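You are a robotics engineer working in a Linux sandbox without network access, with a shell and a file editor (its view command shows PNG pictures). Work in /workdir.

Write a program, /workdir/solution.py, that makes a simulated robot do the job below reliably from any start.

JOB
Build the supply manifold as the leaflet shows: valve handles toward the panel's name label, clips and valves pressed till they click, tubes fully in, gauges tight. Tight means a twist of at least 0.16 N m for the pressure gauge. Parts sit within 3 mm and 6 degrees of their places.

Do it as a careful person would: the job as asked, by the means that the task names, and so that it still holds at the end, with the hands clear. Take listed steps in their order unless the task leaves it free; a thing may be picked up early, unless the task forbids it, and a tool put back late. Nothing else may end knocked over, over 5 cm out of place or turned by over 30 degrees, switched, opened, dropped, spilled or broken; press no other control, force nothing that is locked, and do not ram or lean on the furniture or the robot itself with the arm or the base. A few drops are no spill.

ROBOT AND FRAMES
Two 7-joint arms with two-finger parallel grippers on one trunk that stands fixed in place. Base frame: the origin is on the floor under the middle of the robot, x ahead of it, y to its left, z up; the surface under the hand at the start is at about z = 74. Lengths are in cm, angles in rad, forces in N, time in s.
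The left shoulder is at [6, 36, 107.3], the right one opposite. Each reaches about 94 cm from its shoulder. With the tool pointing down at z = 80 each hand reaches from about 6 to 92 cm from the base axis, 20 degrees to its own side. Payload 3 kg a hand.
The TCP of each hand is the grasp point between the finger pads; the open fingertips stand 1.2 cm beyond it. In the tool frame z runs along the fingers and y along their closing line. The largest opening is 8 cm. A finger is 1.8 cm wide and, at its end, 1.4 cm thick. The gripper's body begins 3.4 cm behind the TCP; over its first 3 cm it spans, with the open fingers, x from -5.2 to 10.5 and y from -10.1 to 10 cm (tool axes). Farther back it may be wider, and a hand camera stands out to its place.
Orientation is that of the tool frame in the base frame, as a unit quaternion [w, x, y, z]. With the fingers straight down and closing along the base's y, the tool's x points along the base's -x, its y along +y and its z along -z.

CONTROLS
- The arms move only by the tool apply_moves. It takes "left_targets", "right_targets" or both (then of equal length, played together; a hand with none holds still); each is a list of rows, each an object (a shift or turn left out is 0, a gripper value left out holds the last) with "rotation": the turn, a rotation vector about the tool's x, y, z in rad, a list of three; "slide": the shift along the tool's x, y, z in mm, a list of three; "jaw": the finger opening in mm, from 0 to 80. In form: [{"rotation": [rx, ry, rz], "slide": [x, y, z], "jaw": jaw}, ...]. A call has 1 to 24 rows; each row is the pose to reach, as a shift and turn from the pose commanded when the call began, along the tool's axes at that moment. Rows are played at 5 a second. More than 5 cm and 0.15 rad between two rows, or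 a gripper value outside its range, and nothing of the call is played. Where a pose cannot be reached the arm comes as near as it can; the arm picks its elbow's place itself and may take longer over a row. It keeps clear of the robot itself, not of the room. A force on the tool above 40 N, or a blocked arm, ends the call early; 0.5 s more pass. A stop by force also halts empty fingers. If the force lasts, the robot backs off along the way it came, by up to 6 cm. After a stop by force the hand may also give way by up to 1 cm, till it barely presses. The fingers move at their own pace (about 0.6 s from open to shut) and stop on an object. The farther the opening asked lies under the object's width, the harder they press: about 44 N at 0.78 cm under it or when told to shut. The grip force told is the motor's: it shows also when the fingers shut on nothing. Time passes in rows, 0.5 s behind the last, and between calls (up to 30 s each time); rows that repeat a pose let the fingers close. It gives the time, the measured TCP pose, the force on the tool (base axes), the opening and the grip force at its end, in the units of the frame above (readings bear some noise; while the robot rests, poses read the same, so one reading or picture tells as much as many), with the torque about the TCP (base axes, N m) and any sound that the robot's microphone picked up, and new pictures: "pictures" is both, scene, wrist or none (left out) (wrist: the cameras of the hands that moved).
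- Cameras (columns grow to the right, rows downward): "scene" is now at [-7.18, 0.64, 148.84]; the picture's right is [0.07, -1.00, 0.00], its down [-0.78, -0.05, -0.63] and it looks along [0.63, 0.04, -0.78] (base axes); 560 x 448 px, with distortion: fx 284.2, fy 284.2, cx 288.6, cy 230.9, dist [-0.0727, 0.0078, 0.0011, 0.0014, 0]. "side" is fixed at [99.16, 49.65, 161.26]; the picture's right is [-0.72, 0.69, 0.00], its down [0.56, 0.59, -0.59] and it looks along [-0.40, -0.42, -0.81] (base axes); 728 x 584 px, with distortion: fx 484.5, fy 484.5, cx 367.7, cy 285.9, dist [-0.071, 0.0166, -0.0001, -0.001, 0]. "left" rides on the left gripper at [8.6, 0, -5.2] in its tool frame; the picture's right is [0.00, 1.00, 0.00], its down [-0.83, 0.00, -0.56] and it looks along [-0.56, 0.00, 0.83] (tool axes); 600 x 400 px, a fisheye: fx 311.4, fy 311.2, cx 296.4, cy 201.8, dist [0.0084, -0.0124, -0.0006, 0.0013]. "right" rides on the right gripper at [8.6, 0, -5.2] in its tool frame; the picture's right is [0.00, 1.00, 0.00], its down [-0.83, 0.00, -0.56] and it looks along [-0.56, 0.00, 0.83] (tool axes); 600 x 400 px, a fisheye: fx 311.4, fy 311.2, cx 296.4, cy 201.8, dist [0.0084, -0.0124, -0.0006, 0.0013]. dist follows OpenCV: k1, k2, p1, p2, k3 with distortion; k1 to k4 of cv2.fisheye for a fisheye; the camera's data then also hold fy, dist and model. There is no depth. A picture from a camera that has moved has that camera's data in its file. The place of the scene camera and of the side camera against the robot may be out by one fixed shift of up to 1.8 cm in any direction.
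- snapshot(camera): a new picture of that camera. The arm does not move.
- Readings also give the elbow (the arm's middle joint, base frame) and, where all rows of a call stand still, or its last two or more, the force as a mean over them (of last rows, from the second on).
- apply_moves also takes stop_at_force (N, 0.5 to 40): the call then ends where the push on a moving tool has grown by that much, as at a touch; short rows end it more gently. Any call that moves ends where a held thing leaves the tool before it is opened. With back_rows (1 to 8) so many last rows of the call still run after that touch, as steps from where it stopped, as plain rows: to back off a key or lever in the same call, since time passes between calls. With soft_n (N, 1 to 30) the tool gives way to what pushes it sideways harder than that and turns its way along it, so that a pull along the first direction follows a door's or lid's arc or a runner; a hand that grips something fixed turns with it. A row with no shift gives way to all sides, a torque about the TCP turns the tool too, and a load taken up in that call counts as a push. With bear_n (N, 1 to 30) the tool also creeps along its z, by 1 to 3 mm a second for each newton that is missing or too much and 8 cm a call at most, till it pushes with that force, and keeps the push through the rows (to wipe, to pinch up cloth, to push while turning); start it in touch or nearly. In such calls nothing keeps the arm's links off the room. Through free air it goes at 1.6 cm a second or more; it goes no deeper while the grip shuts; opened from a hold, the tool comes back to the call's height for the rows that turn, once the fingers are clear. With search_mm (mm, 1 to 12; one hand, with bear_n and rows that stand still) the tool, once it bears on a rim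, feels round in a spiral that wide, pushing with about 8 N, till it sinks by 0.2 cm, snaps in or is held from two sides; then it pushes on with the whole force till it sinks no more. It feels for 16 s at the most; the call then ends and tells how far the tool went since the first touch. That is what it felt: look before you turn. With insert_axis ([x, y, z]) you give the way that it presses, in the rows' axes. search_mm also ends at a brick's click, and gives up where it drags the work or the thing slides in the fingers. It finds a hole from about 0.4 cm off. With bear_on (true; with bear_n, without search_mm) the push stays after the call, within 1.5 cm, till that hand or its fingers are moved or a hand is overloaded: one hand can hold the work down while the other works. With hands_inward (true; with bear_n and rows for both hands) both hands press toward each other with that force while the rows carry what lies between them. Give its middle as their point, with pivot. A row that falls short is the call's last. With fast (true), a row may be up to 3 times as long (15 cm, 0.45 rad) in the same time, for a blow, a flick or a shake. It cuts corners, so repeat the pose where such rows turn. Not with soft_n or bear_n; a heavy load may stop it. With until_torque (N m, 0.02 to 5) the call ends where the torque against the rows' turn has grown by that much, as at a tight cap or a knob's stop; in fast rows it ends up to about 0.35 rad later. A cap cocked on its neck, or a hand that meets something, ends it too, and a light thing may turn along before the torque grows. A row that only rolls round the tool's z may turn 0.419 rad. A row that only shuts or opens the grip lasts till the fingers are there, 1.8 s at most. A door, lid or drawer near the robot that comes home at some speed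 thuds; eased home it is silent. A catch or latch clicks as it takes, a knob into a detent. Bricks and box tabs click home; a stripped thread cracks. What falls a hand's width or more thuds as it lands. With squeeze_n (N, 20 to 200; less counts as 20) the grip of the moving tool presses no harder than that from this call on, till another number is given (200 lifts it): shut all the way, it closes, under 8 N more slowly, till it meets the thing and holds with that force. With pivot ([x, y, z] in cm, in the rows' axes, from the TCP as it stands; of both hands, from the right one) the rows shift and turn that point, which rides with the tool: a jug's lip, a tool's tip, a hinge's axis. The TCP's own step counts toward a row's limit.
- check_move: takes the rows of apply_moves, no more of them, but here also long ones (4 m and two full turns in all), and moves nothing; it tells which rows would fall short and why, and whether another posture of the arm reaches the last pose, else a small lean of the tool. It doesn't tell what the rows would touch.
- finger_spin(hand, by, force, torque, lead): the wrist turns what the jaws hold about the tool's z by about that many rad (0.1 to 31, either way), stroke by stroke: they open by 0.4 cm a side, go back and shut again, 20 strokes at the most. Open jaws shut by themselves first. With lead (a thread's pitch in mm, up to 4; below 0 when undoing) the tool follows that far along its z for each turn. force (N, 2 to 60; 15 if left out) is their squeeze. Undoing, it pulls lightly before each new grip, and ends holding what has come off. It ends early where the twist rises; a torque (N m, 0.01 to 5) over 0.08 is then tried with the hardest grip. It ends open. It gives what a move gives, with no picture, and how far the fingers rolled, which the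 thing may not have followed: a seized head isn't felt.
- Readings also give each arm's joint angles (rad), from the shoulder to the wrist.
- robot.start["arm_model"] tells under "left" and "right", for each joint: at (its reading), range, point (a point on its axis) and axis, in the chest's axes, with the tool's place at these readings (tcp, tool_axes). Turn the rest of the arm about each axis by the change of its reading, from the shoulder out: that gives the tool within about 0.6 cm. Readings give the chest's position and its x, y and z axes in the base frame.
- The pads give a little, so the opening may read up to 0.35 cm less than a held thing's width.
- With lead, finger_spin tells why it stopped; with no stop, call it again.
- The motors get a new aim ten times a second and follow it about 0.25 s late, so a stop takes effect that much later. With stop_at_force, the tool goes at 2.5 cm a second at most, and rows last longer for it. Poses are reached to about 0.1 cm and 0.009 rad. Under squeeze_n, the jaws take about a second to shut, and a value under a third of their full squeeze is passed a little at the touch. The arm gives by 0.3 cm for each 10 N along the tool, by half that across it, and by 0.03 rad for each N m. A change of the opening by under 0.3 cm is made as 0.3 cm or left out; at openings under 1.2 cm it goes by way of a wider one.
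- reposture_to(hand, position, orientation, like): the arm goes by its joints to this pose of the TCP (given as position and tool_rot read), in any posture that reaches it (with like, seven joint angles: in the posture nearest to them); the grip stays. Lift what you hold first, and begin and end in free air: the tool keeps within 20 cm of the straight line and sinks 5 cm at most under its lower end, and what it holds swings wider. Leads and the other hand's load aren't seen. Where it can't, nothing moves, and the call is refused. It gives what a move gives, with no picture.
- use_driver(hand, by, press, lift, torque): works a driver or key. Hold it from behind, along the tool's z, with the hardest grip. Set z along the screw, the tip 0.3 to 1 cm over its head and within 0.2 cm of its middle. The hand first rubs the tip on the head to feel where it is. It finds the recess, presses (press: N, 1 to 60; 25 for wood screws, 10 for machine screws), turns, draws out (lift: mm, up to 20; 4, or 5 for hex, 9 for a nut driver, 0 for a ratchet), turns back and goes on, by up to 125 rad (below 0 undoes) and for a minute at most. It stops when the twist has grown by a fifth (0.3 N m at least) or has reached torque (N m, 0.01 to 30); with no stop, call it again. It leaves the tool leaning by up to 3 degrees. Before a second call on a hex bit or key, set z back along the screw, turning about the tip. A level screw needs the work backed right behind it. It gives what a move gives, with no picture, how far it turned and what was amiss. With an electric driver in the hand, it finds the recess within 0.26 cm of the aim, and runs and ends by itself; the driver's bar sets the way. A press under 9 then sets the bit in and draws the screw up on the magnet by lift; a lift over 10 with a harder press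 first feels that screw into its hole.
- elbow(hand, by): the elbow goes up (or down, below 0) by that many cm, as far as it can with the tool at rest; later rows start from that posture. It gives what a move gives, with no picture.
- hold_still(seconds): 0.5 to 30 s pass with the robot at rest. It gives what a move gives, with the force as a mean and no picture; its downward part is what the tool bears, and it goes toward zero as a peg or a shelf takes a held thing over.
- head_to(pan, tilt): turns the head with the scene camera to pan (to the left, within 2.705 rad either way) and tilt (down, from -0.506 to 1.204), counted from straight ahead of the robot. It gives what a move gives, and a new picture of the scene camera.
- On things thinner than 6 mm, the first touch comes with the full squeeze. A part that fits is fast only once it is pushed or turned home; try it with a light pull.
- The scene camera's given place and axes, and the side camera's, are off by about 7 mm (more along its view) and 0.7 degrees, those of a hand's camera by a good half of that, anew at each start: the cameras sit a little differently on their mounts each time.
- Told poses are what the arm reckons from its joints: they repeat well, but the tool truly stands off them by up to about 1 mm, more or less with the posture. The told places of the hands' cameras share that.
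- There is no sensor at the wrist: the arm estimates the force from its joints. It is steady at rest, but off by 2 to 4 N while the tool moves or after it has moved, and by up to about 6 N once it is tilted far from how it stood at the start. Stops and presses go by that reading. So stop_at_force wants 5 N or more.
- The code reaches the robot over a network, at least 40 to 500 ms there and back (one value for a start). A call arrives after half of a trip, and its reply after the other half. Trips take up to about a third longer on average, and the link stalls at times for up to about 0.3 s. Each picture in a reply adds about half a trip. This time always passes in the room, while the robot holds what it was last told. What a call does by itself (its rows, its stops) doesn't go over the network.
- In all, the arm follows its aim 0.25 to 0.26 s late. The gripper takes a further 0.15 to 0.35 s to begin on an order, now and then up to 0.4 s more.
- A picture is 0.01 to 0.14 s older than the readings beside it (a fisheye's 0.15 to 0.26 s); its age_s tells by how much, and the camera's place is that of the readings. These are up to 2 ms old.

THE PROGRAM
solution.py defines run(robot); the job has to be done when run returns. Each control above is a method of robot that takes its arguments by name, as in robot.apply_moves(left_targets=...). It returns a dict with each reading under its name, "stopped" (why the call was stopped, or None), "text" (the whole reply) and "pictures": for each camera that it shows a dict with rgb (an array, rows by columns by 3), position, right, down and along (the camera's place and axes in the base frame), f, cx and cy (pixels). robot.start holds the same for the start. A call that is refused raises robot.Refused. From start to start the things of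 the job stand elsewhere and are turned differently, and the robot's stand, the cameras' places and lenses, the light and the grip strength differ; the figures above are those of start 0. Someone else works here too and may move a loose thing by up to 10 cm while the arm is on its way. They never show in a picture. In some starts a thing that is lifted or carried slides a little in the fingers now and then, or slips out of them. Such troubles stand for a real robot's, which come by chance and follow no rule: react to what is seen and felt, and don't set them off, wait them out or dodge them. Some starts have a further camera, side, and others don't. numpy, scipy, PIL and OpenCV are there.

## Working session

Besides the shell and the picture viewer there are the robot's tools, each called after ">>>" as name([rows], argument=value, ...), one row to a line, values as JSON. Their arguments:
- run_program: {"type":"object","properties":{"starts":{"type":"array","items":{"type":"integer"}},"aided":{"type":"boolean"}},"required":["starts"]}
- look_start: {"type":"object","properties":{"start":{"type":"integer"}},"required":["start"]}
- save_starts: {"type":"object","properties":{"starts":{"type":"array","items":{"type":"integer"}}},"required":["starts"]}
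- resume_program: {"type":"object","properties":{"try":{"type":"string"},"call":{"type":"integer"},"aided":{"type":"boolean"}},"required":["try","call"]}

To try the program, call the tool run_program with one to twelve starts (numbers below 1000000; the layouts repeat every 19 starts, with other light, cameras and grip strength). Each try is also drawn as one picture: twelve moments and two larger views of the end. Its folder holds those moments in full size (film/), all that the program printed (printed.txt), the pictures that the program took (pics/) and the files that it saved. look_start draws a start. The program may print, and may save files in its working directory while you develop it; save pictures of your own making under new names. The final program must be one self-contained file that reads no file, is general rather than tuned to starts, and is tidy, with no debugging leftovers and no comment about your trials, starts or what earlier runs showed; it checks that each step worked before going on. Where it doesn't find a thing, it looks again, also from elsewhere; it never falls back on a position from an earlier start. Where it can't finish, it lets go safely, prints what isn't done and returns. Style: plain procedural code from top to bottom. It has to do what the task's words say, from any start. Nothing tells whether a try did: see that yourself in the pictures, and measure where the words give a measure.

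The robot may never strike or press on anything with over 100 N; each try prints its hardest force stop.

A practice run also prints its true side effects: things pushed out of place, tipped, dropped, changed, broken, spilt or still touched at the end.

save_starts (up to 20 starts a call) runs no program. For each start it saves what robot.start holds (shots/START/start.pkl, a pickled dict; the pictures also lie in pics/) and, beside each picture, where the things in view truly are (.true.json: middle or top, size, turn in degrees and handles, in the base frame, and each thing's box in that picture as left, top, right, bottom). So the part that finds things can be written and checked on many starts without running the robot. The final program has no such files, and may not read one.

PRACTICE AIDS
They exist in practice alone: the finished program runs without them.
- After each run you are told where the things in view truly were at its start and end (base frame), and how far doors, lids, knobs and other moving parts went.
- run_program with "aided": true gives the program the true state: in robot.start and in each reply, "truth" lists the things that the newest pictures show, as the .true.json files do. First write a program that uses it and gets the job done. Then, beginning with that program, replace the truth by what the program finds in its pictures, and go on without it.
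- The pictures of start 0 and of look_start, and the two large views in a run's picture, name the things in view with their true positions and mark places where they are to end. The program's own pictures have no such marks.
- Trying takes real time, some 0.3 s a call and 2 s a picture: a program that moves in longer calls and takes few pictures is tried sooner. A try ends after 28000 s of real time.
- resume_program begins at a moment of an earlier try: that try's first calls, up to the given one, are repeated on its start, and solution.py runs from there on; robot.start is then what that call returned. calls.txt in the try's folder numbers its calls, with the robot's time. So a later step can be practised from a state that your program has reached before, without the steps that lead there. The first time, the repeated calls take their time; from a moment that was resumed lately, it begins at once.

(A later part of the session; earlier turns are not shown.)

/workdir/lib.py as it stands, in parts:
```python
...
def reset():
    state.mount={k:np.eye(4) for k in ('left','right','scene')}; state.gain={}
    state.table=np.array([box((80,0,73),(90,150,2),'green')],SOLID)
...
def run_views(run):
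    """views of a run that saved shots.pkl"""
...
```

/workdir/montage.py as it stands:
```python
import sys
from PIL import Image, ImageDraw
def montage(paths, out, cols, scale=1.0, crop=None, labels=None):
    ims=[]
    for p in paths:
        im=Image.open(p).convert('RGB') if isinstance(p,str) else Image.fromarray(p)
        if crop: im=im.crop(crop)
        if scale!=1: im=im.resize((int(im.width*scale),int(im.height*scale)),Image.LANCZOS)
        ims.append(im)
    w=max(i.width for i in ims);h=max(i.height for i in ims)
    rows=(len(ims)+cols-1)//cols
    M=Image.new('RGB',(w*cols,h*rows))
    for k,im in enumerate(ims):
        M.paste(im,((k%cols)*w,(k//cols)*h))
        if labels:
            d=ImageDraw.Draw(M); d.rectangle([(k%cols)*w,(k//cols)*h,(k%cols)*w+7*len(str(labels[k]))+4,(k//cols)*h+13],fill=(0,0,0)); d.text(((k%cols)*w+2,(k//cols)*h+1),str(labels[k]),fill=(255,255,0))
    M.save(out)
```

>>> run_program(starts=[0,1,2,4,5,6,9,10,11,12,13,14], aided=true)

```text
start 0: the program ran to its end; ended at 100 s after 69 calls; force stops 0; side effects: none; picture: runs/014_start0/film.png
truly, at the start (base frame, cm): manifold panel middle [55.8, -1.1, 77.4], turned 20.0 degrees; red ended header middle [67.4, 47.7, 75.5], turned -3.0 degrees; red tube middle [46.5, 27.0, 78.6], turned -90.0 degrees; red tube middle [53.5, 27.0, 78.6], turned -90.0 degrees; red tube middle [60.5, 27.0, 78.6], turned -90.0 degrees; blue ended header middle [57.0, -41.8, 77.5], turned 0.0 degrees; blue tube middle [46.5, -29.0, 78.6], turned -90.0 degrees; blue tube middle [53.5, -29.0, 78.6], turned -90.0 degrees; blue tube middle [60.5, -29.0, 78.6], turned -90.0 degrees; red handled valve middle [46.9, 42.5, 76.1], turned -149.0 degrees; red handled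 valve middle [73.1, 35.5, 75.4], turned 150.0 degrees; red handled valve middle [65.5, 31.5, 76.2], turned 22.0 degrees; pressure gauge middle [48.7, 21.0, 77.0], turned -16.0 degrees; bracket clip middle [73.4, 23.9, 75.1], turned 155.0 degrees; bracket clip middle [64.7, 23.7, 75.5], turned -170.0 degrees; blue handled valve middle [40.3, -20.0, 75.2], turned 150.0 degrees
truly, at the end (base frame, cm): manifold panel middle [55.8, -1.1, 77.4], turned 20.0 degrees; red ended header middle [67.4, 47.7, 75.5], turned -3.0 degrees; red tube middle [46.5, 27.0, 78.6], turned -90.0 degrees; red tube middle [53.5, 27.0, 78.6], turned -90.0 degrees; red tube middle [60.5, 27.0, 78.6], turned -90.0 degrees; blue ended header middle [57.0, -41.8, 77.5], turned 0.0 degrees; blue tube middle [46.5, -29.0, 78.6], turned -90.0 degrees; blue tube middle [53.5, -29.0, 78.6], turned -90.0 degrees; blue tube middle [60.5, -29.0, 78.6], turned -90.0 degrees; red handled valve middle [46.9, 42.5, 76.1], turned -149.0 degrees; red handled valve middle [73.1, 35.5, 75.4], turned 150.0 degrees; red handled valve middle [65.5, 31.5, 76.2], turned 22.0 degrees; pressure gauge middle [48.7, 21.0, 77.0], turned -16.0 degrees; bracket clip middle [73.4, 23.9, 75.1], turned 155.0 degrees; bracket clip middle [64.7, 23.7, 75.5], turned -170.0 degrees; blue handled valve middle [40.3, -20.0, 75.2], turned 150.0 degrees
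36.0 -5.5 65.0

start 1: the program ran to its end; ended at 90 s after 67 calls; force stops 0; side effects: none; picture: runs/014_start1/film.png
truly, at the start (base frame, cm): manifold panel middle [56.9, -2.8, 77.4], turned 5.0 degrees; red ended header middle [55.2, 42.8, 77.5], turned 148.0 degrees; red tube middle [46.3, 29.8, 78.6], turned -103.0 degrees; red tube middle [53.1, 28.2, 78.6], turned -103.0 degrees; red tube middle [59.9, 26.6, 78.6], turned -103.0 degrees; blue ended header middle [54.1, -42.9, 77.5], turned -8.0 degrees; blue tube middle [45.4, -28.7, 78.6], turned -98.0 degrees; blue tube middle [52.4, -29.7, 78.6], turned -98.0 degrees; blue tube middle [59.3, -30.7, 78.6], turned -98.0 degrees; red handled valve middle [42.2, 36.5, 75.4], turned -116.0 degrees; red handled valve middle [43.9, 21.9, 75.8], turned -87.0 degrees; red handled valve middle [57.2, 20.6, 76.1], turned 1.0 degrees; pressure gauge middle [63.0, 30.7, 77.0], turned 76.0 degrees; bracket clip middle [72.3, 30.4, 75.5], turned -147.0 degrees; bracket clip middle [64.3, 19.5, 75.5], turned -27.0 degrees; blue handled valve middle [49.6, -23.1, 76.1], turned -19.0 degrees
truly, at the end (base frame, cm): manifold panel middle [56.9, -2.8, 77.4], turned 5.0 degrees; red ended header middle [55.2, 42.8, 77.5], turned 148.0 degrees; red tube middle [46.3, 29.8, 78.6], turned -103.0 degrees; red tube middle [53.1, 28.2, 78.6], turned -103.0 degrees; red tube middle [59.9, 26.6, 78.6], turned -103.0 degrees; blue ended header middle [54.1, -42.9, 77.5], turned -8.0 degrees; blue tube middle [45.4, -28.7, 78.6], turned -98.0 degrees; blue tube middle [52.4, -29.7, 78.6], turned -98.0 degrees; blue tube middle [59.3, -30.7, 78.6], turned -98.0 degrees; red handled valve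 middle [42.2, 36.5, 75.4], turned -116.0 degrees; red handled valve middle [43.9, 21.9, 75.8], turned -87.0 degrees; red handled valve middle [57.2, 20.6, 76.1], turned 1.0 degrees; pressure gauge middle [63.0, 30.7, 77.0], turned 76.0 degrees; bracket clip middle [72.3, 30.4, 75.5], turned -147.0 degrees; bracket clip middle [64.3, 19.5, 75.5], turned -27.0 degrees; blue handled valve middle [49.6, -23.1, 76.1], turned -19.0 degrees
34.0 -4.0 65.0

start 2: the program ran to its end; ended at 119 s after 67 calls; force stops 0; side effects: none; picture: runs/014_start2/film.png
truly, at the start (base frame, cm): manifold panel middle [56.7, -6.7, 77.4], turned -87.0 degrees; red ended header middle [55.9, 40.4, 77.0], turned 176.0 degrees; red tube middle [41.0, 21.6, 78.6], turned -89.0 degrees; red tube middle [48.0, 21.7, 78.6], turned -89.0 degrees; red tube middle [55.0, 21.8, 78.6], turned -89.0 degrees; blue ended header middle [52.2, -46.4, 77.5], turned 1.0 degrees; blue tube middle [41.4, -33.8, 78.6], turned -89.0 degrees; blue tube middle [48.4, -33.7, 78.6], turned -89.0 degrees; blue tube middle [55.4, -33.6, 78.6], turned -89.0 degrees; red handled valve middle [36.1, 26.4, 75.8], turned -165.0 degrees; red handled valve middle [58.6, 20.0, 76.1], turned 88.0 degrees; red handled valve middle [55.1, 30.6, 76.1], turned -159.0 degrees; pressure gauge middle [66.0, 19.7, 77.0], turned 115.0 degrees; bracket clip middle [41.0, 14.3, 75.5], turned -120.0 degrees; bracket clip middle [60.2, 14.4, 75.5], turned 85.0 degrees; blue handled valve middle [40.7, -23.0, 75.2], turned 99.0 degrees
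truly, at the end (base frame, cm): manifold panel middle [56.7, -6.7, 77.4], turned -87.0 degrees; red ended header middle [55.9, 40.4, 77.0], turned 176.0 degrees; red tube middle [41.0, 21.6, 78.6], turned -89.0 degrees; red tube middle [48.0, 21.7, 78.6], turned -89.0 degrees; red tube middle [55.0, 21.8, 78.6], turned -89.0 degrees; blue ended header middle [52.2, -46.4, 77.5], turned 1.0 degrees; blue tube middle [41.4, -33.8, 78.6], turned -89.0 degrees; blue tube middle [48.4, -33.7, 78.6], turned -89.0 degrees; blue tube middle [55.4, -33.6, 78.6], turned -89.0 degrees; red handled valve middle [36.1, 26.4, 75.8], turned -165.0 degrees; red handled valve middle [58.6, 20.0, 76.1], turned 88.0 degrees; red handled valve middle [55.1, 30.6, 76.1], turned -159.0 degrees; pressure gauge middle [66.0, 19.7, 77.0], turned 115.0 degrees; bracket clip middle [41.0, 14.3, 75.5], turned -120.0 degrees; bracket clip middle [60.2, 14.4, 75.5], turned 85.0 degrees; blue handled valve middle [40.7, -23.0, 75.2], turned 99.0 degrees
31.0 -7.5 62.0

start 4: the program ran to its end; ended at 93 s after 64 calls; force stops 0; side effects: none; picture: runs/014_start4/film.png
truly, at the start (base frame, cm): manifold panel middle [67.9, 7.0, 77.4], turned 173.0 degrees; red ended header middle [68.4, 44.5, 77.5], turned -2.0 degrees; red tube middle [57.5, 32.0, 78.6], turned -92.0 degrees; red tube middle [64.4, 31.8, 78.6], turned -92.0 degrees; red tube middle [71.4, 31.6, 78.6], turned -92.0 degrees; blue ended header middle [66.4, -35.9, 77.5], turned 0.0 degrees; blue tube middle [55.8, -23.2, 78.6], turned -90.0 degrees; blue tube middle [62.8, -23.1, 78.6], turned -90.0 degrees; blue tube middle [69.8, -23.1, 78.6], turned -90.0 degrees; red handled valve middle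 [65.1, 49.7, 75.6], turned 26.0 degrees; red handled valve middle [81.1, 25.6, 76.1], turned 117.0 degrees; red handled valve middle [67.7, 38.7, 76.1], turned 7.0 degrees; pressure gauge middle [76.5, 33.9, 77.0], turned -125.0 degrees; bracket clip middle [59.5, 23.4, 75.4], turned 27.0 degrees; bracket clip middle [52.0, 36.0, 75.3], turned -82.0 degrees; blue handled valve middle [66.0, -14.2, 76.0], turned 77.0 degrees
truly, at the end (base frame, cm): manifold panel middle [67.9, 7.0, 77.4], turned 173.0 degrees; red ended header middle [68.4, 44.5, 77.5], turned -2.0 degrees; red tube middle [57.5, 32.0, 78.6], turned -92.0 degrees; red tube middle [64.4, 31.8, 78.6], turned -92.0 degrees; red tube middle [71.4, 31.6, 78.6], turned -92.0 degrees; blue ended header middle [66.4, -35.9, 77.5], turned 0.0 degrees; blue tube middle [55.8, -23.2, 78.6], turned -90.0 degrees; blue tube middle [62.8, -23.1, 78.6], turned -90.0 degrees; blue tube middle [69.8, -23.1, 78.6], turned -90.0 degrees; red handled valve middle [65.1, 49.7, 75.6], turned 26.0 degrees; red handled valve middle [81.1, 25.6, 76.1], turned 117.0 degrees; red handled valve middle [67.7, 38.7, 76.1], turned 7.0 degrees; pressure gauge middle [76.5, 33.9, 77.0], turned -125.0 degrees; bracket clip middle [59.5, 23.4, 75.4], turned 27.0 degrees; bracket clip middle [52.0, 36.0, 75.3], turned -82.0 degrees; blue handled valve middle [66.0, -14.2, 76.0], turned 77.0 degrees
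45.0 3.0 73.0
skip left top 0
skip right top 0

start 5: the program ran to its end; ended at 135 s after 88 calls; force stops 0; side effects: none; picture: runs/014_start5/film.png
truly, at the start (base frame, cm): manifold panel middle [67.8, 7.9, 77.4], turned -99.0 degrees; red ended header middle [64.0, 49.1, 77.5], turned 2.0 degrees; red tube middle [54.0, 35.9, 78.6], turned -88.0 degrees; red tube middle [61.0, 36.1, 78.6], turned -88.0 degrees; red tube middle [68.0, 36.4, 78.6], turned -88.0 degrees; blue ended header middle [56.5, -41.4, 77.5], turned -23.0 degrees; blue tube middle [50.7, -25.4, 78.6], turned -85.0 degrees; blue tube middle [57.7, -24.8, 78.6], turned -85.0 degrees; blue tube middle [64.6, -24.2, 78.6], turned -85.0 degrees; red handled valve middle [48.0, 42.7, 75.7], turned 172.0 degrees; red handled valve middle [72.6, 34.6, 76.1], turned -84.0 degrees; red handled valve middle [77.6, 32.8, 76.1], turned 152.0 degrees; pressure gauge middle [72.5, 42.9, 77.0], turned 104.0 degrees; bracket clip middle [66.4, 29.7, 75.5], turned 103.0 degrees; bracket clip middle [48.6, 33.1, 75.3], turned 129.0 degrees; blue handled valve middle [44.7, -30.9, 75.6], turned 132.0 degrees
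truly, at the end (base frame, cm): manifold panel middle [67.8, 7.9, 77.4], turned -99.0 degrees; red ended header middle [64.0, 49.1, 77.5], turned 2.0 degrees; red tube middle [54.0, 35.9, 78.6], turned -88.0 degrees; red tube middle [61.0, 36.1, 78.6], turned -88.0 degrees; red tube middle [68.0, 36.4, 78.6], turned -88.0 degrees; blue ended header middle [56.5, -41.4, 77.5], turned -23.0 degrees; blue tube middle [50.7, -25.4, 78.6], turned -85.0 degrees; blue tube middle [57.7, -24.8, 78.6], turned -85.0 degrees; blue tube middle [64.6, -24.2, 78.6], turned -85.0 degrees; red handled valve middle [48.0, 42.7, 75.7], turned 172.0 degrees; red handled valve middle [72.6, 34.6, 76.1], turned -84.0 degrees; red handled valve middle [77.6, 32.8, 76.1], turned 152.0 degrees; pressure gauge middle [72.5, 42.9, 77.0], turned 104.0 degrees; bracket clip middle [66.4, 29.7, 75.5], turned 103.0 degrees; bracket clip middle [48.6, 33.1, 75.3], turned 129.0 degrees; blue handled valve middle [44.7, -30.9, 75.6], turned 132.0 degrees
42.0 3.0 72.0

start 6: the program ran to its end; ended at 100 s after 68 calls; force stops 0; side effects: none; picture: runs/014_start6/film.png
truly, at the start (base frame, cm): manifold panel middle [51.9, 9.7, 77.4], turned 166.0 degrees; red ended header middle [51.6, 51.4, 77.5], turned -2.0 degrees; red tube middle [40.6, 39.1, 78.6], turned -92.0 degrees; red tube middle [47.6, 38.8, 78.6], turned -92.0 degrees; red tube middle [54.6, 38.5, 78.6], turned -92.0 degrees; blue ended header middle [51.7, -32.3, 77.5], turned 0.0 degrees; blue tube middle [41.1, -19.6, 78.6], turned -90.0 degrees; blue tube middle [48.1, -19.5, 78.6], turned -90.0 degrees; blue tube middle [55.1, -19.5, 78.6], turned -90.0 degrees; red handled valve middle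 [33.9, 45.0, 75.2], turned -173.0 degrees; red handled valve middle [33.9, 38.8, 75.5], turned 156.0 degrees; red handled valve middle [51.8, 44.4, 76.1], turned 30.0 degrees; pressure gauge middle [63.8, 45.2, 77.0], turned 33.0 degrees; bracket clip middle [43.9, 33.7, 75.5], turned -92.0 degrees; bracket clip middle [56.2, 33.2, 75.5], turned 148.0 degrees; blue handled valve middle [59.3, -25.2, 76.1], turned -76.0 degrees
truly, at the end (base frame, cm): manifold panel middle [51.9, 9.7, 77.4], turned 166.0 degrees; red ended header middle [51.6, 51.4, 77.5], turned -2.0 degrees; red tube middle [40.6, 39.1, 78.6], turned -92.0 degrees; red tube middle [47.6, 38.8, 78.6], turned -92.0 degrees; red tube middle [54.6, 38.5, 78.6], turned -92.0 degrees; blue ended header middle [51.7, -32.3, 77.5], turned 0.0 degrees; blue tube middle [41.1, -19.6, 78.6], turned -90.0 degrees; blue tube middle [48.1, -19.5, 78.6], turned -90.0 degrees; blue tube middle [55.1, -19.5, 78.6], turned -90.0 degrees; red handled valve middle [33.9, 45.0, 75.2], turned -173.0 degrees; red handled valve middle [33.9, 38.8, 75.5], turned 156.0 degrees; red handled valve middle [51.8, 44.4, 76.1], turned 30.0 degrees; pressure gauge middle [63.8, 45.2, 77.0], turned 33.0 degrees; bracket clip middle [43.9, 33.7, 75.5], turned -92.0 degrees; bracket clip middle [56.2, 33.2, 75.5], turned 148.0 degrees; blue handled valve middle [59.3, -25.2, 76.1], turned -76.0 degrees
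29.0 7.5 76.0

start 9: the program ran to its end; ended at 99 s after 64 calls; force stops 0; side effects: none; picture: runs/014_start9/film.png
truly, at the start (base frame, cm): manifold panel middle [68.5, -12.5, 77.4], turned -89.0 degrees; red ended header middle [69.1, 29.2, 77.5], turned -1.0 degrees; red tube middle [58.3, 16.7, 78.6], turned -91.0 degrees; red tube middle [65.3, 16.5, 78.6], turned -91.0 degrees; red tube middle [72.3, 16.3, 78.6], turned -91.0 degrees; blue ended header middle [67.0, -51.8, 77.5], turned 0.0 degrees; blue tube middle [56.5, -39.0, 78.6], turned -90.0 degrees; blue tube middle [63.5, -39.0, 78.6], turned -90.0 degrees; blue tube middle [70.5, -39.0, 78.6], turned -90.0 degrees; red handled valve middle [51.5, 16.2, 75.2], turned 173.0 degrees; red handled valve middle [64.8, 22.5, 77.8], turned -91.0 degrees; red handled valve middle [75.4, 22.6, 76.2], turned 161.0 degrees; pressure gauge middle [81.3, 15.6, 77.0], turned 155.0 degrees; bracket clip middle [64.9, 9.4, 75.5], turned 162.0 degrees; bracket clip middle [75.0, 7.3, 75.0], turned 88.0 degrees; blue handled valve middle [50.2, -45.9, 75.6], turned -124.0 degrees
truly, at the end (base frame, cm): manifold panel middle [68.5, -12.5, 77.4], turned -89.0 degrees; red ended header middle [69.1, 29.2, 77.5], turned -1.0 degrees; red tube middle [58.3, 16.7, 78.6], turned -91.0 degrees; red tube middle [65.3, 16.5, 78.6], turned -91.0 degrees; red tube middle [72.3, 16.3, 78.6], turned -91.0 degrees; blue ended header middle [67.0, -51.8, 77.5], turned 0.0 degrees; blue tube middle [56.5, -39.0, 78.6], turned -90.0 degrees; blue tube middle [63.5, -39.0, 78.6], turned -90.0 degrees; blue tube middle [70.5, -39.0, 78.6], turned -90.0 degrees; red handled valve middle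 [51.5, 16.2, 75.2], turned 173.0 degrees; red handled valve middle [64.8, 22.5, 77.8], turned -91.0 degrees; red handled valve middle [75.4, 22.6, 76.2], turned 161.0 degrees; pressure gauge middle [81.3, 15.6, 77.0], turned 155.0 degrees; bracket clip middle [64.9, 9.4, 75.5], turned 162.0 degrees; bracket clip middle [75.0, 7.3, 75.0], turned 88.0 degrees; blue handled valve middle [50.2, -45.9, 75.6], turned -124.0 degrees
46.0 -12.0 58.0
skip left top 0
skip right top 0

start 10: the program ran to its end; ended at 92 s after 67 calls; force stops 0; side effects: none; picture: runs/014_start10/film.png
truly, at the start (base frame, cm): manifold panel middle [56.4, 1.7, 77.4], turned 173.0 degrees; red ended header middle [56.0, 40.0, 77.5], turned 2.0 degrees; red tube middle [45.9, 26.9, 78.6], turned -88.0 degrees; red tube middle [52.9, 27.1, 78.6], turned -88.0 degrees; red tube middle [59.9, 27.3, 78.6], turned -88.0 degrees; blue ended header middle [57.0, -41.8, 77.5], turned 0.0 degrees; blue tube middle [46.5, -29.0, 78.6], turned -90.0 degrees; blue tube middle [53.5, -29.0, 78.6], turned -90.0 degrees; blue tube middle [60.5, -29.0, 78.6], turned -90.0 degrees; red handled valve middle [64.2, 18.5, 75.8], turned -101.0 degrees; red handled valve middle [61.9, 33.3, 76.3], turned 122.0 degrees; red handled valve middle [62.7, 45.9, 75.2], turned 82.0 degrees; pressure gauge middle [67.1, 26.6, 77.0], turned 83.0 degrees; bracket clip middle [53.0, 18.2, 75.3], turned 126.0 degrees; bracket clip middle [73.4, 30.8, 74.6], turned 9.0 degrees; blue handled valve middle [60.7, -24.6, 76.1], turned -57.0 degrees
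truly, at the end (base frame, cm): manifold panel middle [56.4, 1.7, 77.4], turned 173.0 degrees; red ended header middle [56.0, 40.0, 77.5], turned 2.0 degrees; red tube middle [45.9, 26.9, 78.6], turned -88.0 degrees; red tube middle [52.9, 27.1, 78.6], turned -88.0 degrees; red tube middle [59.9, 27.3, 78.6], turned -88.0 degrees; blue ended header middle [57.0, -41.8, 77.5], turned 0.0 degrees; blue tube middle [46.5, -29.0, 78.6], turned -90.0 degrees; blue tube middle [53.5, -29.0, 78.6], turned -90.0 degrees; blue tube middle [60.5, -29.0, 78.6], turned -90.0 degrees; red handled valve middle [64.2, 18.5, 75.8], turned -101.0 degrees; red handled valve middle [61.9, 33.3, 76.3], turned 122.0 degrees; red handled valve middle [62.7, 45.9, 75.2], turned 82.0 degrees; pressure gauge middle [67.1, 26.6, 77.0], turned 83.0 degrees; bracket clip middle [53.0, 18.2, 75.3], turned 126.0 degrees; bracket clip middle [73.4, 30.8, 74.6], turned 9.0 degrees; blue handled valve middle [60.7, -24.6, 76.1], turned -57.0 degrees
35.0 1.0 71.0

start 11: the program ran to its end; ended at 95 s after 67 calls; force stops 0; side effects: none; picture: runs/014_start11/film.png
truly, at the start (base frame, cm): manifold panel middle [56.9, 1.1, 77.4], turned -14.0 degrees; red ended header middle [60.2, 43.5, 77.5], turned 5.0 degrees; red tube middle [46.5, 26.6, 78.6], turned -86.0 degrees; red tube middle [53.5, 27.1, 78.6], turned -86.0 degrees; red tube middle [60.5, 27.6, 78.6], turned -86.0 degrees; blue ended header middle [57.4, -42.6, 77.5], turned 3.0 degrees; blue tube middle [46.3, -30.3, 78.6], turned -87.0 degrees; blue tube middle [53.3, -30.0, 78.6], turned -87.0 degrees; blue tube middle [60.3, -29.6, 78.6], turned -87.0 degrees; red handled valve middle [55.0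, 34.9, 76.3], turned 167.0 degrees; red handled valve middle [49.8, 17.9, 75.8], turned -69.0 degrees; red handled valve middle [69.7, 25.7, 76.1], turned -132.0 degrees; pressure gauge middle [71.1, 34.5, 77.0], turned 26.0 degrees; bracket clip middle [42.9, 21.7, 75.5], turned 126.0 degrees; bracket clip middle [62.0, 35.9, 75.5], turned 23.0 degrees; blue handled valve middle [40.9, -36.6, 75.4], turned -16.0 degrees
truly, at the end (base frame, cm): manifold panel middle [56.9, 1.1, 77.4], turned -14.0 degrees; red ended header middle [60.2, 43.5, 77.5], turned 5.0 degrees; red tube middle [46.5, 26.6, 78.6], turned -86.0 degrees; red tube middle [53.5, 27.1, 78.6], turned -86.0 degrees; red tube middle [60.5, 27.6, 78.6], turned -86.0 degrees; blue ended header middle [57.4, -42.6, 77.5], turned 3.0 degrees; blue tube middle [46.3, -30.3, 78.6], turned -87.0 degrees; blue tube middle [53.3, -30.0, 78.6], turned -87.0 degrees; blue tube middle [60.3, -29.6, 78.6], turned -87.0 degrees; red handled valve middle [55.0, 34.9, 76.3], turned 167.0 degrees; red handled valve middle [49.8, 17.9, 75.8], turned -69.0 degrees; red handled valve middle [69.7, 25.7, 76.1], turned -132.0 degrees; pressure gauge middle [71.1, 34.5, 77.0], turned 26.0 degrees; bracket clip middle [42.9, 21.7, 75.5], turned 126.0 degrees; bracket clip middle [62.0, 35.9, 75.5], turned 23.0 degrees; blue handled valve middle [40.9, -36.6, 75.4], turned -16.0 degrees
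34.0 0.5 70.0

start 12: the program ran to its end; ended at 92 s after 67 calls; force stops 0; side effects: none; picture: runs/014_start12/film.png
truly, at the start (base frame, cm): manifold panel middle [62.1, -0.6, 77.4], turned 179.0 degrees; red ended header middle [61.0, 48.1, 77.5], turned 1.0 degrees; red tube middle [50.8, 35.1, 78.6], turned -89.0 degrees; red tube middle [57.8, 35.2, 78.6], turned -87.0 degrees; red tube middle [64.8, 35.4, 78.6], turned -89.0 degrees; blue ended header middle [62.0, -36.8, 77.5], turned 0.0 degrees; blue tube middle [51.5, -24.0, 78.6], turned -90.0 degrees; blue tube middle [58.5, -24.0, 78.6], turned -90.0 degrees; blue tube middle [65.5, -24.0, 78.6], turned -90.0 degrees; red handled valve middle [48.8, 30.8, 76.1], turned 168.0 degrees; red handled valve middle [70.7, 40.2, 76.2], turned -77.0 degrees; red handled valve middle [57.9, 38.3, 76.1], turned -112.0 degrees; pressure gauge middle [84.0, 34.1, 76.1], turned -140.0 degrees; bracket clip middle [55.4, 22.5, 74.6], turned 103.0 degrees; bracket clip middle [65.4, 30.2, 75.5], turned -89.0 degrees; blue handled valve middle [46.1, -29.3, 75.8], turned 168.0 degrees
truly, at the end (base frame, cm): manifold panel middle [62.1, -0.6, 77.4], turned 179.0 degrees; red ended header middle [61.0, 48.1, 77.5], turned 1.0 degrees; red tube middle [50.8, 35.1, 78.6], turned -89.0 degrees; red tube middle [57.8, 35.2, 78.6], turned -87.0 degrees; red tube middle [64.8, 35.4, 78.6], turned -89.0 degrees; blue ended header middle [62.0, -36.8, 77.5], turned 0.0 degrees; blue tube middle [51.5, -24.0, 78.6], turned -90.0 degrees; blue tube middle [58.5, -24.0, 78.6], turned -90.0 degrees; blue tube middle [65.5, -24.0, 78.6], turned -90.0 degrees; red handled valve middle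 [48.8, 30.8, 76.1], turned 168.0 degrees; red handled valve middle [70.7, 40.2, 76.2], turned -77.0 degrees; red handled valve middle [57.9, 38.3, 76.1], turned -112.0 degrees; pressure gauge middle [84.0, 34.1, 76.1], turned -140.0 degrees; bracket clip middle [55.4, 22.5, 74.6], turned 103.0 degrees; bracket clip middle [65.4, 30.2, 75.5], turned -89.0 degrees; blue handled valve middle [46.1, -29.3, 75.8], turned 168.0 degrees
40.0 2.0 71.0

start 13: the program ran to its end; ended at 91 s after 64 calls; force stops 0; side effects: none; picture: runs/014_start13/film.png
truly, at the start (base frame, cm): manifold panel middle [65.7, 7.6, 77.4], turned 179.0 degrees; red ended header middle [73.5, 47.7, 77.5], turned -4.0 degrees; red tube middle [56.5, 32.0, 78.6], turned -90.0 degrees; red tube middle [63.5, 32.0, 78.6], turned -90.0 degrees; red tube middle [70.5, 32.0, 78.6], turned -90.0 degrees; blue ended header middle [63.0, -40.1, 77.5], turned 161.0 degrees; blue tube middle [55.4, -26.5, 78.6], turned -88.0 degrees; blue tube middle [62.4, -26.2, 78.6], turned -88.0 degrees; blue tube middle [69.4, -25.9, 78.6], turned -88.0 degrees; red handled valve middle [83.8, 39.4, 75.5], turned -1.0 degrees; red handled valve middle [77.1, 32.2, 76.1], turned -30.0 degrees; red handled valve middle [69.2, 37.3, 76.3], turned -114.0 degrees; pressure gauge middle [85.3, 15.1, 76.1], turned 18.0 degrees; bracket clip middle [63.7, 23.4, 75.3], turned -71.0 degrees; bracket clip middle [50.6, 34.9, 75.1], turned 148.0 degrees; blue handled valve middle [55.0, -32.5, 77.8], turned -88.0 degrees
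truly, at the end (base frame, cm): manifold panel middle [65.7, 7.6, 77.4], turned 179.0 degrees; red ended header middle [73.5, 47.7, 77.5], turned -4.0 degrees; red tube middle [56.5, 32.0, 78.6], turned -90.0 degrees; red tube middle [63.5, 32.0, 78.6], turned -90.0 degrees; red tube middle [70.5, 32.0, 78.6], turned -90.0 degrees; blue ended header middle [63.0, -40.1, 77.5], turned 161.0 degrees; blue tube middle [55.4, -26.5, 78.6], turned -88.0 degrees; blue tube middle [62.4, -26.2, 78.6], turned -88.0 degrees; blue tube middle [69.4, -25.9, 78.6], turned -88.0 degrees; red handled valve middle [83.8, 39.4, 75.5], turned -1.0 degrees; red handled valve middle [77.1, 32.2, 76.1], turned -30.0 degrees; red handled valve middle [69.2, 37.3, 76.3], turned -114.0 degrees; pressure gauge middle [85.3, 15.1, 76.1], turned 18.0 degrees; bracket clip middle [63.7, 23.4, 75.3], turned -71.0 degrees; bracket clip middle [50.6, 34.9, 75.1], turned 148.0 degrees; blue handled valve middle [55.0, -32.5, 77.8], turned -88.0 degrees
45.0 2.0 71.0
skip left top 0
skip right top 0

start 14: the program ran to its end; ended at 127 s after 89 calls; force stops 0; side effects: none; picture: runs/014_start14/film.png
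truly, at the start (base frame, cm): manifold panel middle [61.7, -6.7, 77.4], turned 4.0 degrees; red ended header middle [60.1, 28.8, 77.5], turned 2.0 degrees; red tube middle [50.0, 15.6, 78.6], turned -88.0 degrees; red tube middle [57.0, 15.8, 78.6], turned -88.0 degrees; red tube middle [64.0, 16.1, 78.6], turned -88.0 degrees; blue ended header middle [62.0, -51.8, 77.5], turned 0.0 degrees; blue tube middle [51.5, -39.0, 78.6], turned -90.0 degrees; blue tube middle [58.5, -39.0, 78.6], turned -90.0 degrees; blue tube middle [65.5, -39.0, 78.6], turned -90.0 degrees; red handled valve middle [45.3, 20.7, 76.1], turned -101.0 degrees; red handled valve middle [56.1, 21.8, 77.8], turned -88.0 degrees; red handled valve middle [69.3, 12.5, 76.1], turned 151.0 degrees; pressure gauge middle [47.8, 8.4, 77.0], turned 142.0 degrees; bracket clip middle [75.2, 10.2, 75.5], turned -12.0 degrees; bracket clip middle [61.1, 8.4, 75.5], turned -129.0 degrees; blue handled valve middle [65.4, -32.2, 76.1], turned 36.0 degrees
truly, at the end (base frame, cm): manifold panel middle [61.7, -6.7, 77.4], turned 4.0 degrees; red ended header middle [60.1, 28.8, 77.5], turned 2.0 degrees; red tube middle [50.0, 15.6, 78.6], turned -88.0 degrees; red tube middle [57.0, 15.8, 78.6], turned -88.0 degrees; red tube middle [64.0, 16.1, 78.6], turned -88.0 degrees; blue ended header middle [62.0, -51.8, 77.5], turned 0.0 degrees; blue tube middle [51.5, -39.0, 78.6], turned -90.0 degrees; blue tube middle [58.5, -39.0, 78.6], turned -90.0 degrees; blue tube middle [65.5, -39.0, 78.6], turned -90.0 degrees; red handled valve middle [45.3, 20.7, 76.1], turned -101.0 degrees; red handled valve middle [56.1, 21.8, 77.8], turned -88.0 degrees; red handled valve middle [69.3, 12.5, 76.1],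 turned 151.0 degrees; pressure gauge middle [47.8, 8.4, 77.0], turned 142.0 degrees; bracket clip middle [75.2, 10.2, 75.5], turned -12.0 degrees; bracket clip middle [61.1, 8.4, 75.5], turned -129.0 degrees; blue handled valve middle [65.4, -32.2, 76.1], turned 36.0 degrees
42.0 -11.0 59.0
```

>>> run_program(starts=[15,16,17,18], aided=true)

```text
start 15: the program ran to its end; ended at 91 s after 68 calls; force stops 0; side effects: none; picture: runs/015_start15/film.png
truly, at the start (base frame, cm): manifold panel middle [51.2, -13.2, 77.4], turned 175.0 degrees; red ended header middle [53.3, 36.9, 77.5], turned -9.0 degrees; red tube middle [40.8, 26.0, 78.6], turned -99.0 degrees; red tube middle [47.7, 24.9, 78.6], turned -99.0 degrees; red tube middle [54.7, 23.7, 78.6], turned -99.0 degrees; blue ended header middle [52.6, -48.4, 77.5], turned 1.0 degrees; blue tube middle [41.9, -35.7, 78.6], turned -89.0 degrees; blue tube middle [48.9, -35.6, 78.6], turned -89.0 degrees; blue tube middle [55.9, -35.5, 78.6], turned -89.0 degrees; red handled valve middle [39.6, 32.5, 76.3], turned -55.0 degrees; red handled valve middle [37.4, 21.5, 76.1], turned -160.0 degrees; red handled valve middle [67.7, 25.5, 75.4], turned 176.0 degrees; pressure gauge middle [63.4, 19.0, 77.0], turned 12.0 degrees; bracket clip middle [45.7, 19.5, 75.5], turned -145.0 degrees; bracket clip middle [60.9, 28.3, 75.5], turned 1.0 degrees; blue handled valve middle [36.8, -41.6, 75.4], turned -4.0 degrees
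truly, at the end (base frame, cm): manifold panel middle [51.2, -13.2, 77.4], turned 175.0 degrees; red ended header middle [53.3, 36.9, 77.5], turned -9.0 degrees; red tube middle [40.8, 26.0, 78.6], turned -99.0 degrees; red tube middle [47.7, 24.9, 78.6], turned -99.0 degrees; red tube middle [54.7, 23.7, 78.6], turned -99.0 degrees; blue ended header middle [52.6, -48.4, 77.5], turned 1.0 degrees; blue tube middle [41.9, -35.7, 78.6], turned -89.0 degrees; blue tube middle [48.9, -35.6, 78.6], turned -89.0 degrees; blue tube middle [55.9, -35.5, 78.6], turned -89.0 degrees; red handled valve middle [39.6, 32.5, 76.3], turned -55.0 degrees; red handled valve middle [37.4, 21.5, 76.1], turned -160.0 degrees; red handled valve middle [67.7, 25.5, 75.4], turned 176.0 degrees; pressure gauge middle [63.4, 19.0, 77.0], turned 12.0 degrees; bracket clip middle [45.7, 19.5, 75.5], turned -145.0 degrees; bracket clip middle [60.9, 28.3, 75.5], turned 1.0 degrees; blue handled valve middle [36.8, -41.6, 75.4], turned -4.0 degrees
29.0 -7.5 62.0

start 16: the program ran to its end; ended at 138 s after 88 calls; force stops 0; side effects: none; picture: runs/015_start16/film.png
truly, at the start (base frame, cm): manifold panel middle [66.5, 9.6, 77.4], turned -92.0 degrees; red ended header middle [60.5, 54.3, 77.4], turned 172.0 degrees; red tube middle [51.8, 37.4, 78.6], turned -89.0 degrees; red tube middle [58.8, 37.5, 78.6], turned -89.0 degrees; red tube middle [65.8, 37.6, 78.6], turned -89.0 degrees; blue ended header middle [55.6, -35.3, 77.5], turned 172.0 degrees; blue tube middle [51.2, -19.6, 78.6], turned -87.0 degrees; blue tube middle [58.2, -19.2, 78.6], turned -87.0 degrees; blue tube middle [65.2, -18.8, 78.6], turned -87.0 degrees; red handled valve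 middle [68.1, 46.4, 76.1], turned -86.0 degrees; red handled valve middle [76.3, 37.9, 76.1], turned 174.0 degrees; red handled valve middle [47.4, 38.0, 76.1], turned -102.0 degrees; pressure gauge middle [76.1, 44.9, 77.0], turned 62.0 degrees; bracket clip middle [49.5, 27.9, 74.6], turned 79.0 degrees; bracket clip middle [69.2, 30.2, 75.5], turned 75.0 degrees; blue handled valve middle [56.0, -26.7, 76.1], turned -132.0 degrees
truly, at the end (base frame, cm): manifold panel middle [66.5, 9.6, 77.4], turned -92.0 degrees; red ended header middle [60.5, 54.3, 77.4], turned 172.0 degrees; red tube middle [51.8, 37.4, 78.6], turned -89.0 degrees; red tube middle [58.8, 37.5, 78.6], turned -89.0 degrees; red tube middle [65.8, 37.6, 78.6], turned -89.0 degrees; blue ended header middle [55.6, -35.3, 77.5], turned 172.0 degrees; blue tube middle [51.2, -19.6, 78.6], turned -87.0 degrees; blue tube middle [58.2, -19.2, 78.6], turned -87.0 degrees; blue tube middle [65.2, -18.8, 78.6], turned -87.0 degrees; red handled valve middle [68.1, 46.4, 76.1], turned -86.0 degrees; red handled valve middle [76.3, 37.9, 76.1], turned 174.0 degrees; red handled valve middle [47.4, 38.0, 76.1], turned -102.0 degrees; pressure gauge middle [76.1, 44.9, 77.0], turned 62.0 degrees; bracket clip middle [49.5, 27.9, 74.6], turned 79.0 degrees; bracket clip middle [69.2, 30.2, 75.5], turned 75.0 degrees; blue handled valve middle [56.0, -26.7, 76.1], turned -132.0 degrees
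41.0 8.0 78.0

start 17: the program ran to its end; ended at 101 s after 67 calls; force stops 0; side effects: none; picture: runs/015_start17/film.png
truly, at the start (base frame, cm): manifold panel middle [49.0, 2.7, 77.4], turned -89.0 degrees; red ended header middle [47.7, 46.3, 77.5], turned 175.0 degrees; red tube middle [37.8, 37.0, 78.6], turned -95.0 degrees; red tube middle [44.8, 36.4, 78.6], turned -95.0 degrees; red tube middle [51.7, 35.8, 78.6], turned -95.0 degrees; blue ended header middle [46.3, -39.7, 77.5], turned -3.0 degrees; blue tube middle [36.6, -26.3, 78.6], turned -93.0 degrees; blue tube middle [43.5, -26.7, 78.6], turned -93.0 degrees; blue tube middle [50.5, -27.1, 78.6], turned -93.0 degrees; red handled valve middle [48.3, 53.4, 75.4], turned -83.0 degrees; red handled valve middle [47.6, 41.5, 76.3], turned 179.0 degrees; red handled valve middle [33.8, 37.1, 76.1], turned 64.0 degrees; pressure gauge middle [59.2, 36.4, 77.0], turned -78.0 degrees; bracket clip middle [43.2, 28.6, 75.5], turned 102.0 degrees; bracket clip middle [56.6, 29.9, 75.5], turned -59.0 degrees; blue handled valve middle [31.0, -24.5, 75.4], turned -9.0 degrees
truly, at the end (base frame, cm): manifold panel middle [49.0, 2.7, 77.4], turned -89.0 degrees; red ended header middle [47.7, 46.3, 77.5], turned 175.0 degrees; red tube middle [37.8, 37.0, 78.6], turned -95.0 degrees; red tube middle [44.8, 36.4, 78.6], turned -95.0 degrees; red tube middle [51.7, 35.8, 78.6], turned -95.0 degrees; blue ended header middle [46.3, -39.7, 77.5], turned -3.0 degrees; blue tube middle [36.6, -26.3, 78.6], turned -93.0 degrees; blue tube middle [43.5, -26.7, 78.6], turned -93.0 degrees; blue tube middle [50.5, -27.1, 78.6], turned -93.0 degrees; red handled valve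 middle [48.3, 53.4, 75.4], turned -83.0 degrees; red handled valve middle [47.6, 41.5, 76.3], turned 179.0 degrees; red handled valve middle [33.8, 37.1, 76.1], turned 64.0 degrees; pressure gauge middle [59.2, 36.4, 77.0], turned -78.0 degrees; bracket clip middle [43.2, 28.6, 75.5], turned 102.0 degrees; bracket clip middle [56.6, 29.9, 75.5], turned -59.0 degrees; blue handled valve middle [31.0, -24.5, 75.4], turned -9.0 degrees
25.0 2.5 71.0

start 18: the program ran to its end; ended at 112 s after 67 calls; force stops 0; side effects: none; picture: runs/015_start18/film.png
truly, at the start (base frame, cm): manifold panel middle [56.1, -1.0, 77.4], turned -8.0 degrees; red ended header middle [56.9, 47.1, 77.3], turned -12.0 degrees; red tube middle [48.2, 30.3, 78.6], turned -94.0 degrees; red tube middle [55.2, 29.8, 78.6], turned -94.0 degrees; red tube middle [62.1, 29.3, 78.6], turned -94.0 degrees; blue ended header middle [55.8, -39.8, 77.5], turned -2.0 degrees; blue tube middle [45.7, -26.7, 78.6], turned -92.0 degrees; blue tube middle [52.7, -26.9, 78.6], turned -92.0 degrees; blue tube middle [59.7, -27.1, 78.6], turned -92.0 degrees; red handled valve middle [53.7, 37.9, 76.3], turned -75.0 degrees; red handled valve middle [54.8, 24.4, 76.1], turned -50.0 degrees; red handled valve middle [62.0, 35.3, 77.8], turned -94.0 degrees; pressure gauge middle [70.0, 33.2, 77.0], turned -94.0 degrees; bracket clip middle [69.4, 22.9, 75.5], turned -84.0 degrees; bracket clip middle [41.8, 30.1, 74.9], turned -178.0 degrees; blue handled valve middle [40.6, -19.1, 75.4], turned -27.0 degrees
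truly, at the end (base frame, cm): manifold panel middle [56.1, -1.0, 77.4], turned -8.0 degrees; red ended header middle [56.9, 47.1, 77.3], turned -12.0 degrees; red tube middle [48.2, 30.3, 78.6], turned -94.0 degrees; red tube middle [55.2, 29.8, 78.6], turned -94.0 degrees; red tube middle [62.1, 29.3, 78.6], turned -94.0 degrees; blue ended header middle [55.8, -39.8, 77.5], turned -2.0 degrees; blue tube middle [45.7, -26.7, 78.6], turned -92.0 degrees; blue tube middle [52.7, -26.9, 78.6], turned -92.0 degrees; blue tube middle [59.7, -27.1, 78.6], turned -92.0 degrees; red handled valve middle [53.7, 37.9, 76.3], turned -75.0 degrees; red handled valve middle [54.8, 24.4, 76.1], turned -50.0 degrees; red handled valve middle [62.0, 35.3, 77.8], turned -94.0 degrees; pressure gauge middle [70.0, 33.2, 77.0], turned -94.0 degrees; bracket clip middle [69.4, 22.9, 75.5], turned -84.0 degrees; bracket clip middle [41.8, 30.1, 74.9], turned -178.0 degrees; blue handled valve middle [40.6, -19.1, 75.4], turned -27.0 degrees
34.0 3.0 72.0
```

```bash
cd /workdir; cat runs/014_start5/servo.txt; echo
```

```text
(0, 0, 20) [0.09 0.01 0.  ] [-0.     0.     0.002]
(0, 0, 10) [ 0.1   0.02 -0.03] [-0.     0.     0.002]
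(0, 0, 10) [ 0.14  0.01 -0.03] [-0.     0.     0.002]
(0.4, 0, 0) [ 0.18  0.02 -0.01] [-0.     0.     0.002]
(0.4, 0, 0) [ 0.1   0.03 -0.01] [-0.     0.     0.002]
(0.4, 0, 0) [ 0.13  0.02 -0.01] [-0.     0.     0.002]
(0.4, 0, 0) [ 0.08  0.01 -0.01] [-0.     0.     0.002]
(-0.4, 0, 0) [ 0.09  0.   -0.01] [-0.     0.     0.002]
(-0.4, 0, 0) [ 0.05  0.   -0.01] [-0.     0.     0.002]
(-0.4, 0, 0) [0.12 0.   0.  ] [-0.     0.     0.002]
(-0.4, 0, 0) [0.08 0.   0.  ] [-0.     0.     0.002]
(0, 0.4, 0) [ 0.08 -0.04  0.01] [-0.     0.     0.002]
(0, 0.4, 0) [ 0.09  0.05 -0.02] [-0.     0.     0.002]
(0, 0.4, 0) [ 0.08  0.01 -0.03] [-0.     0.     0.002]
(0, 0.4, 0) [ 0.09  0.05 -0.03] [-0.     0.     0.002]
(0, 0, 10) [ 0.09  0.05 -0.01] [-0.     0.     0.002]
(0, 0, -10) [0.11 0.06 0.01] [-0.     0.     0.002]
(0, 0, -10) [ 0.08  0.05 -0.02] [-0.     0.     0.002]
(0, 0, 10) [ 0.08  0.03 -0.02] [-0.     0.     0.002]
(0, 0, 10) [ 0.09  0.05 -0.03] [-0.     0.     0.002]
```

```bash
cd /workdir
cat > t9.py <<'E'
from lib import *
ims=[]
reset(); views=run_views('013_start3')
for v in views:
    if v.tag=='close' and v.camera=='left':
        c=cv2.getRectSubPix(v.rgb,(130,130),(296.4,201.8)); ims.append(cv2.resize(c,None,fx=2.4,fy=2.4,interpolation=cv2.INTER_CUBIC)[::-1,::-1].copy())
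montage(ims,'v/a.png',6)
E
python3 t9.py
```

```text
(no output)
```

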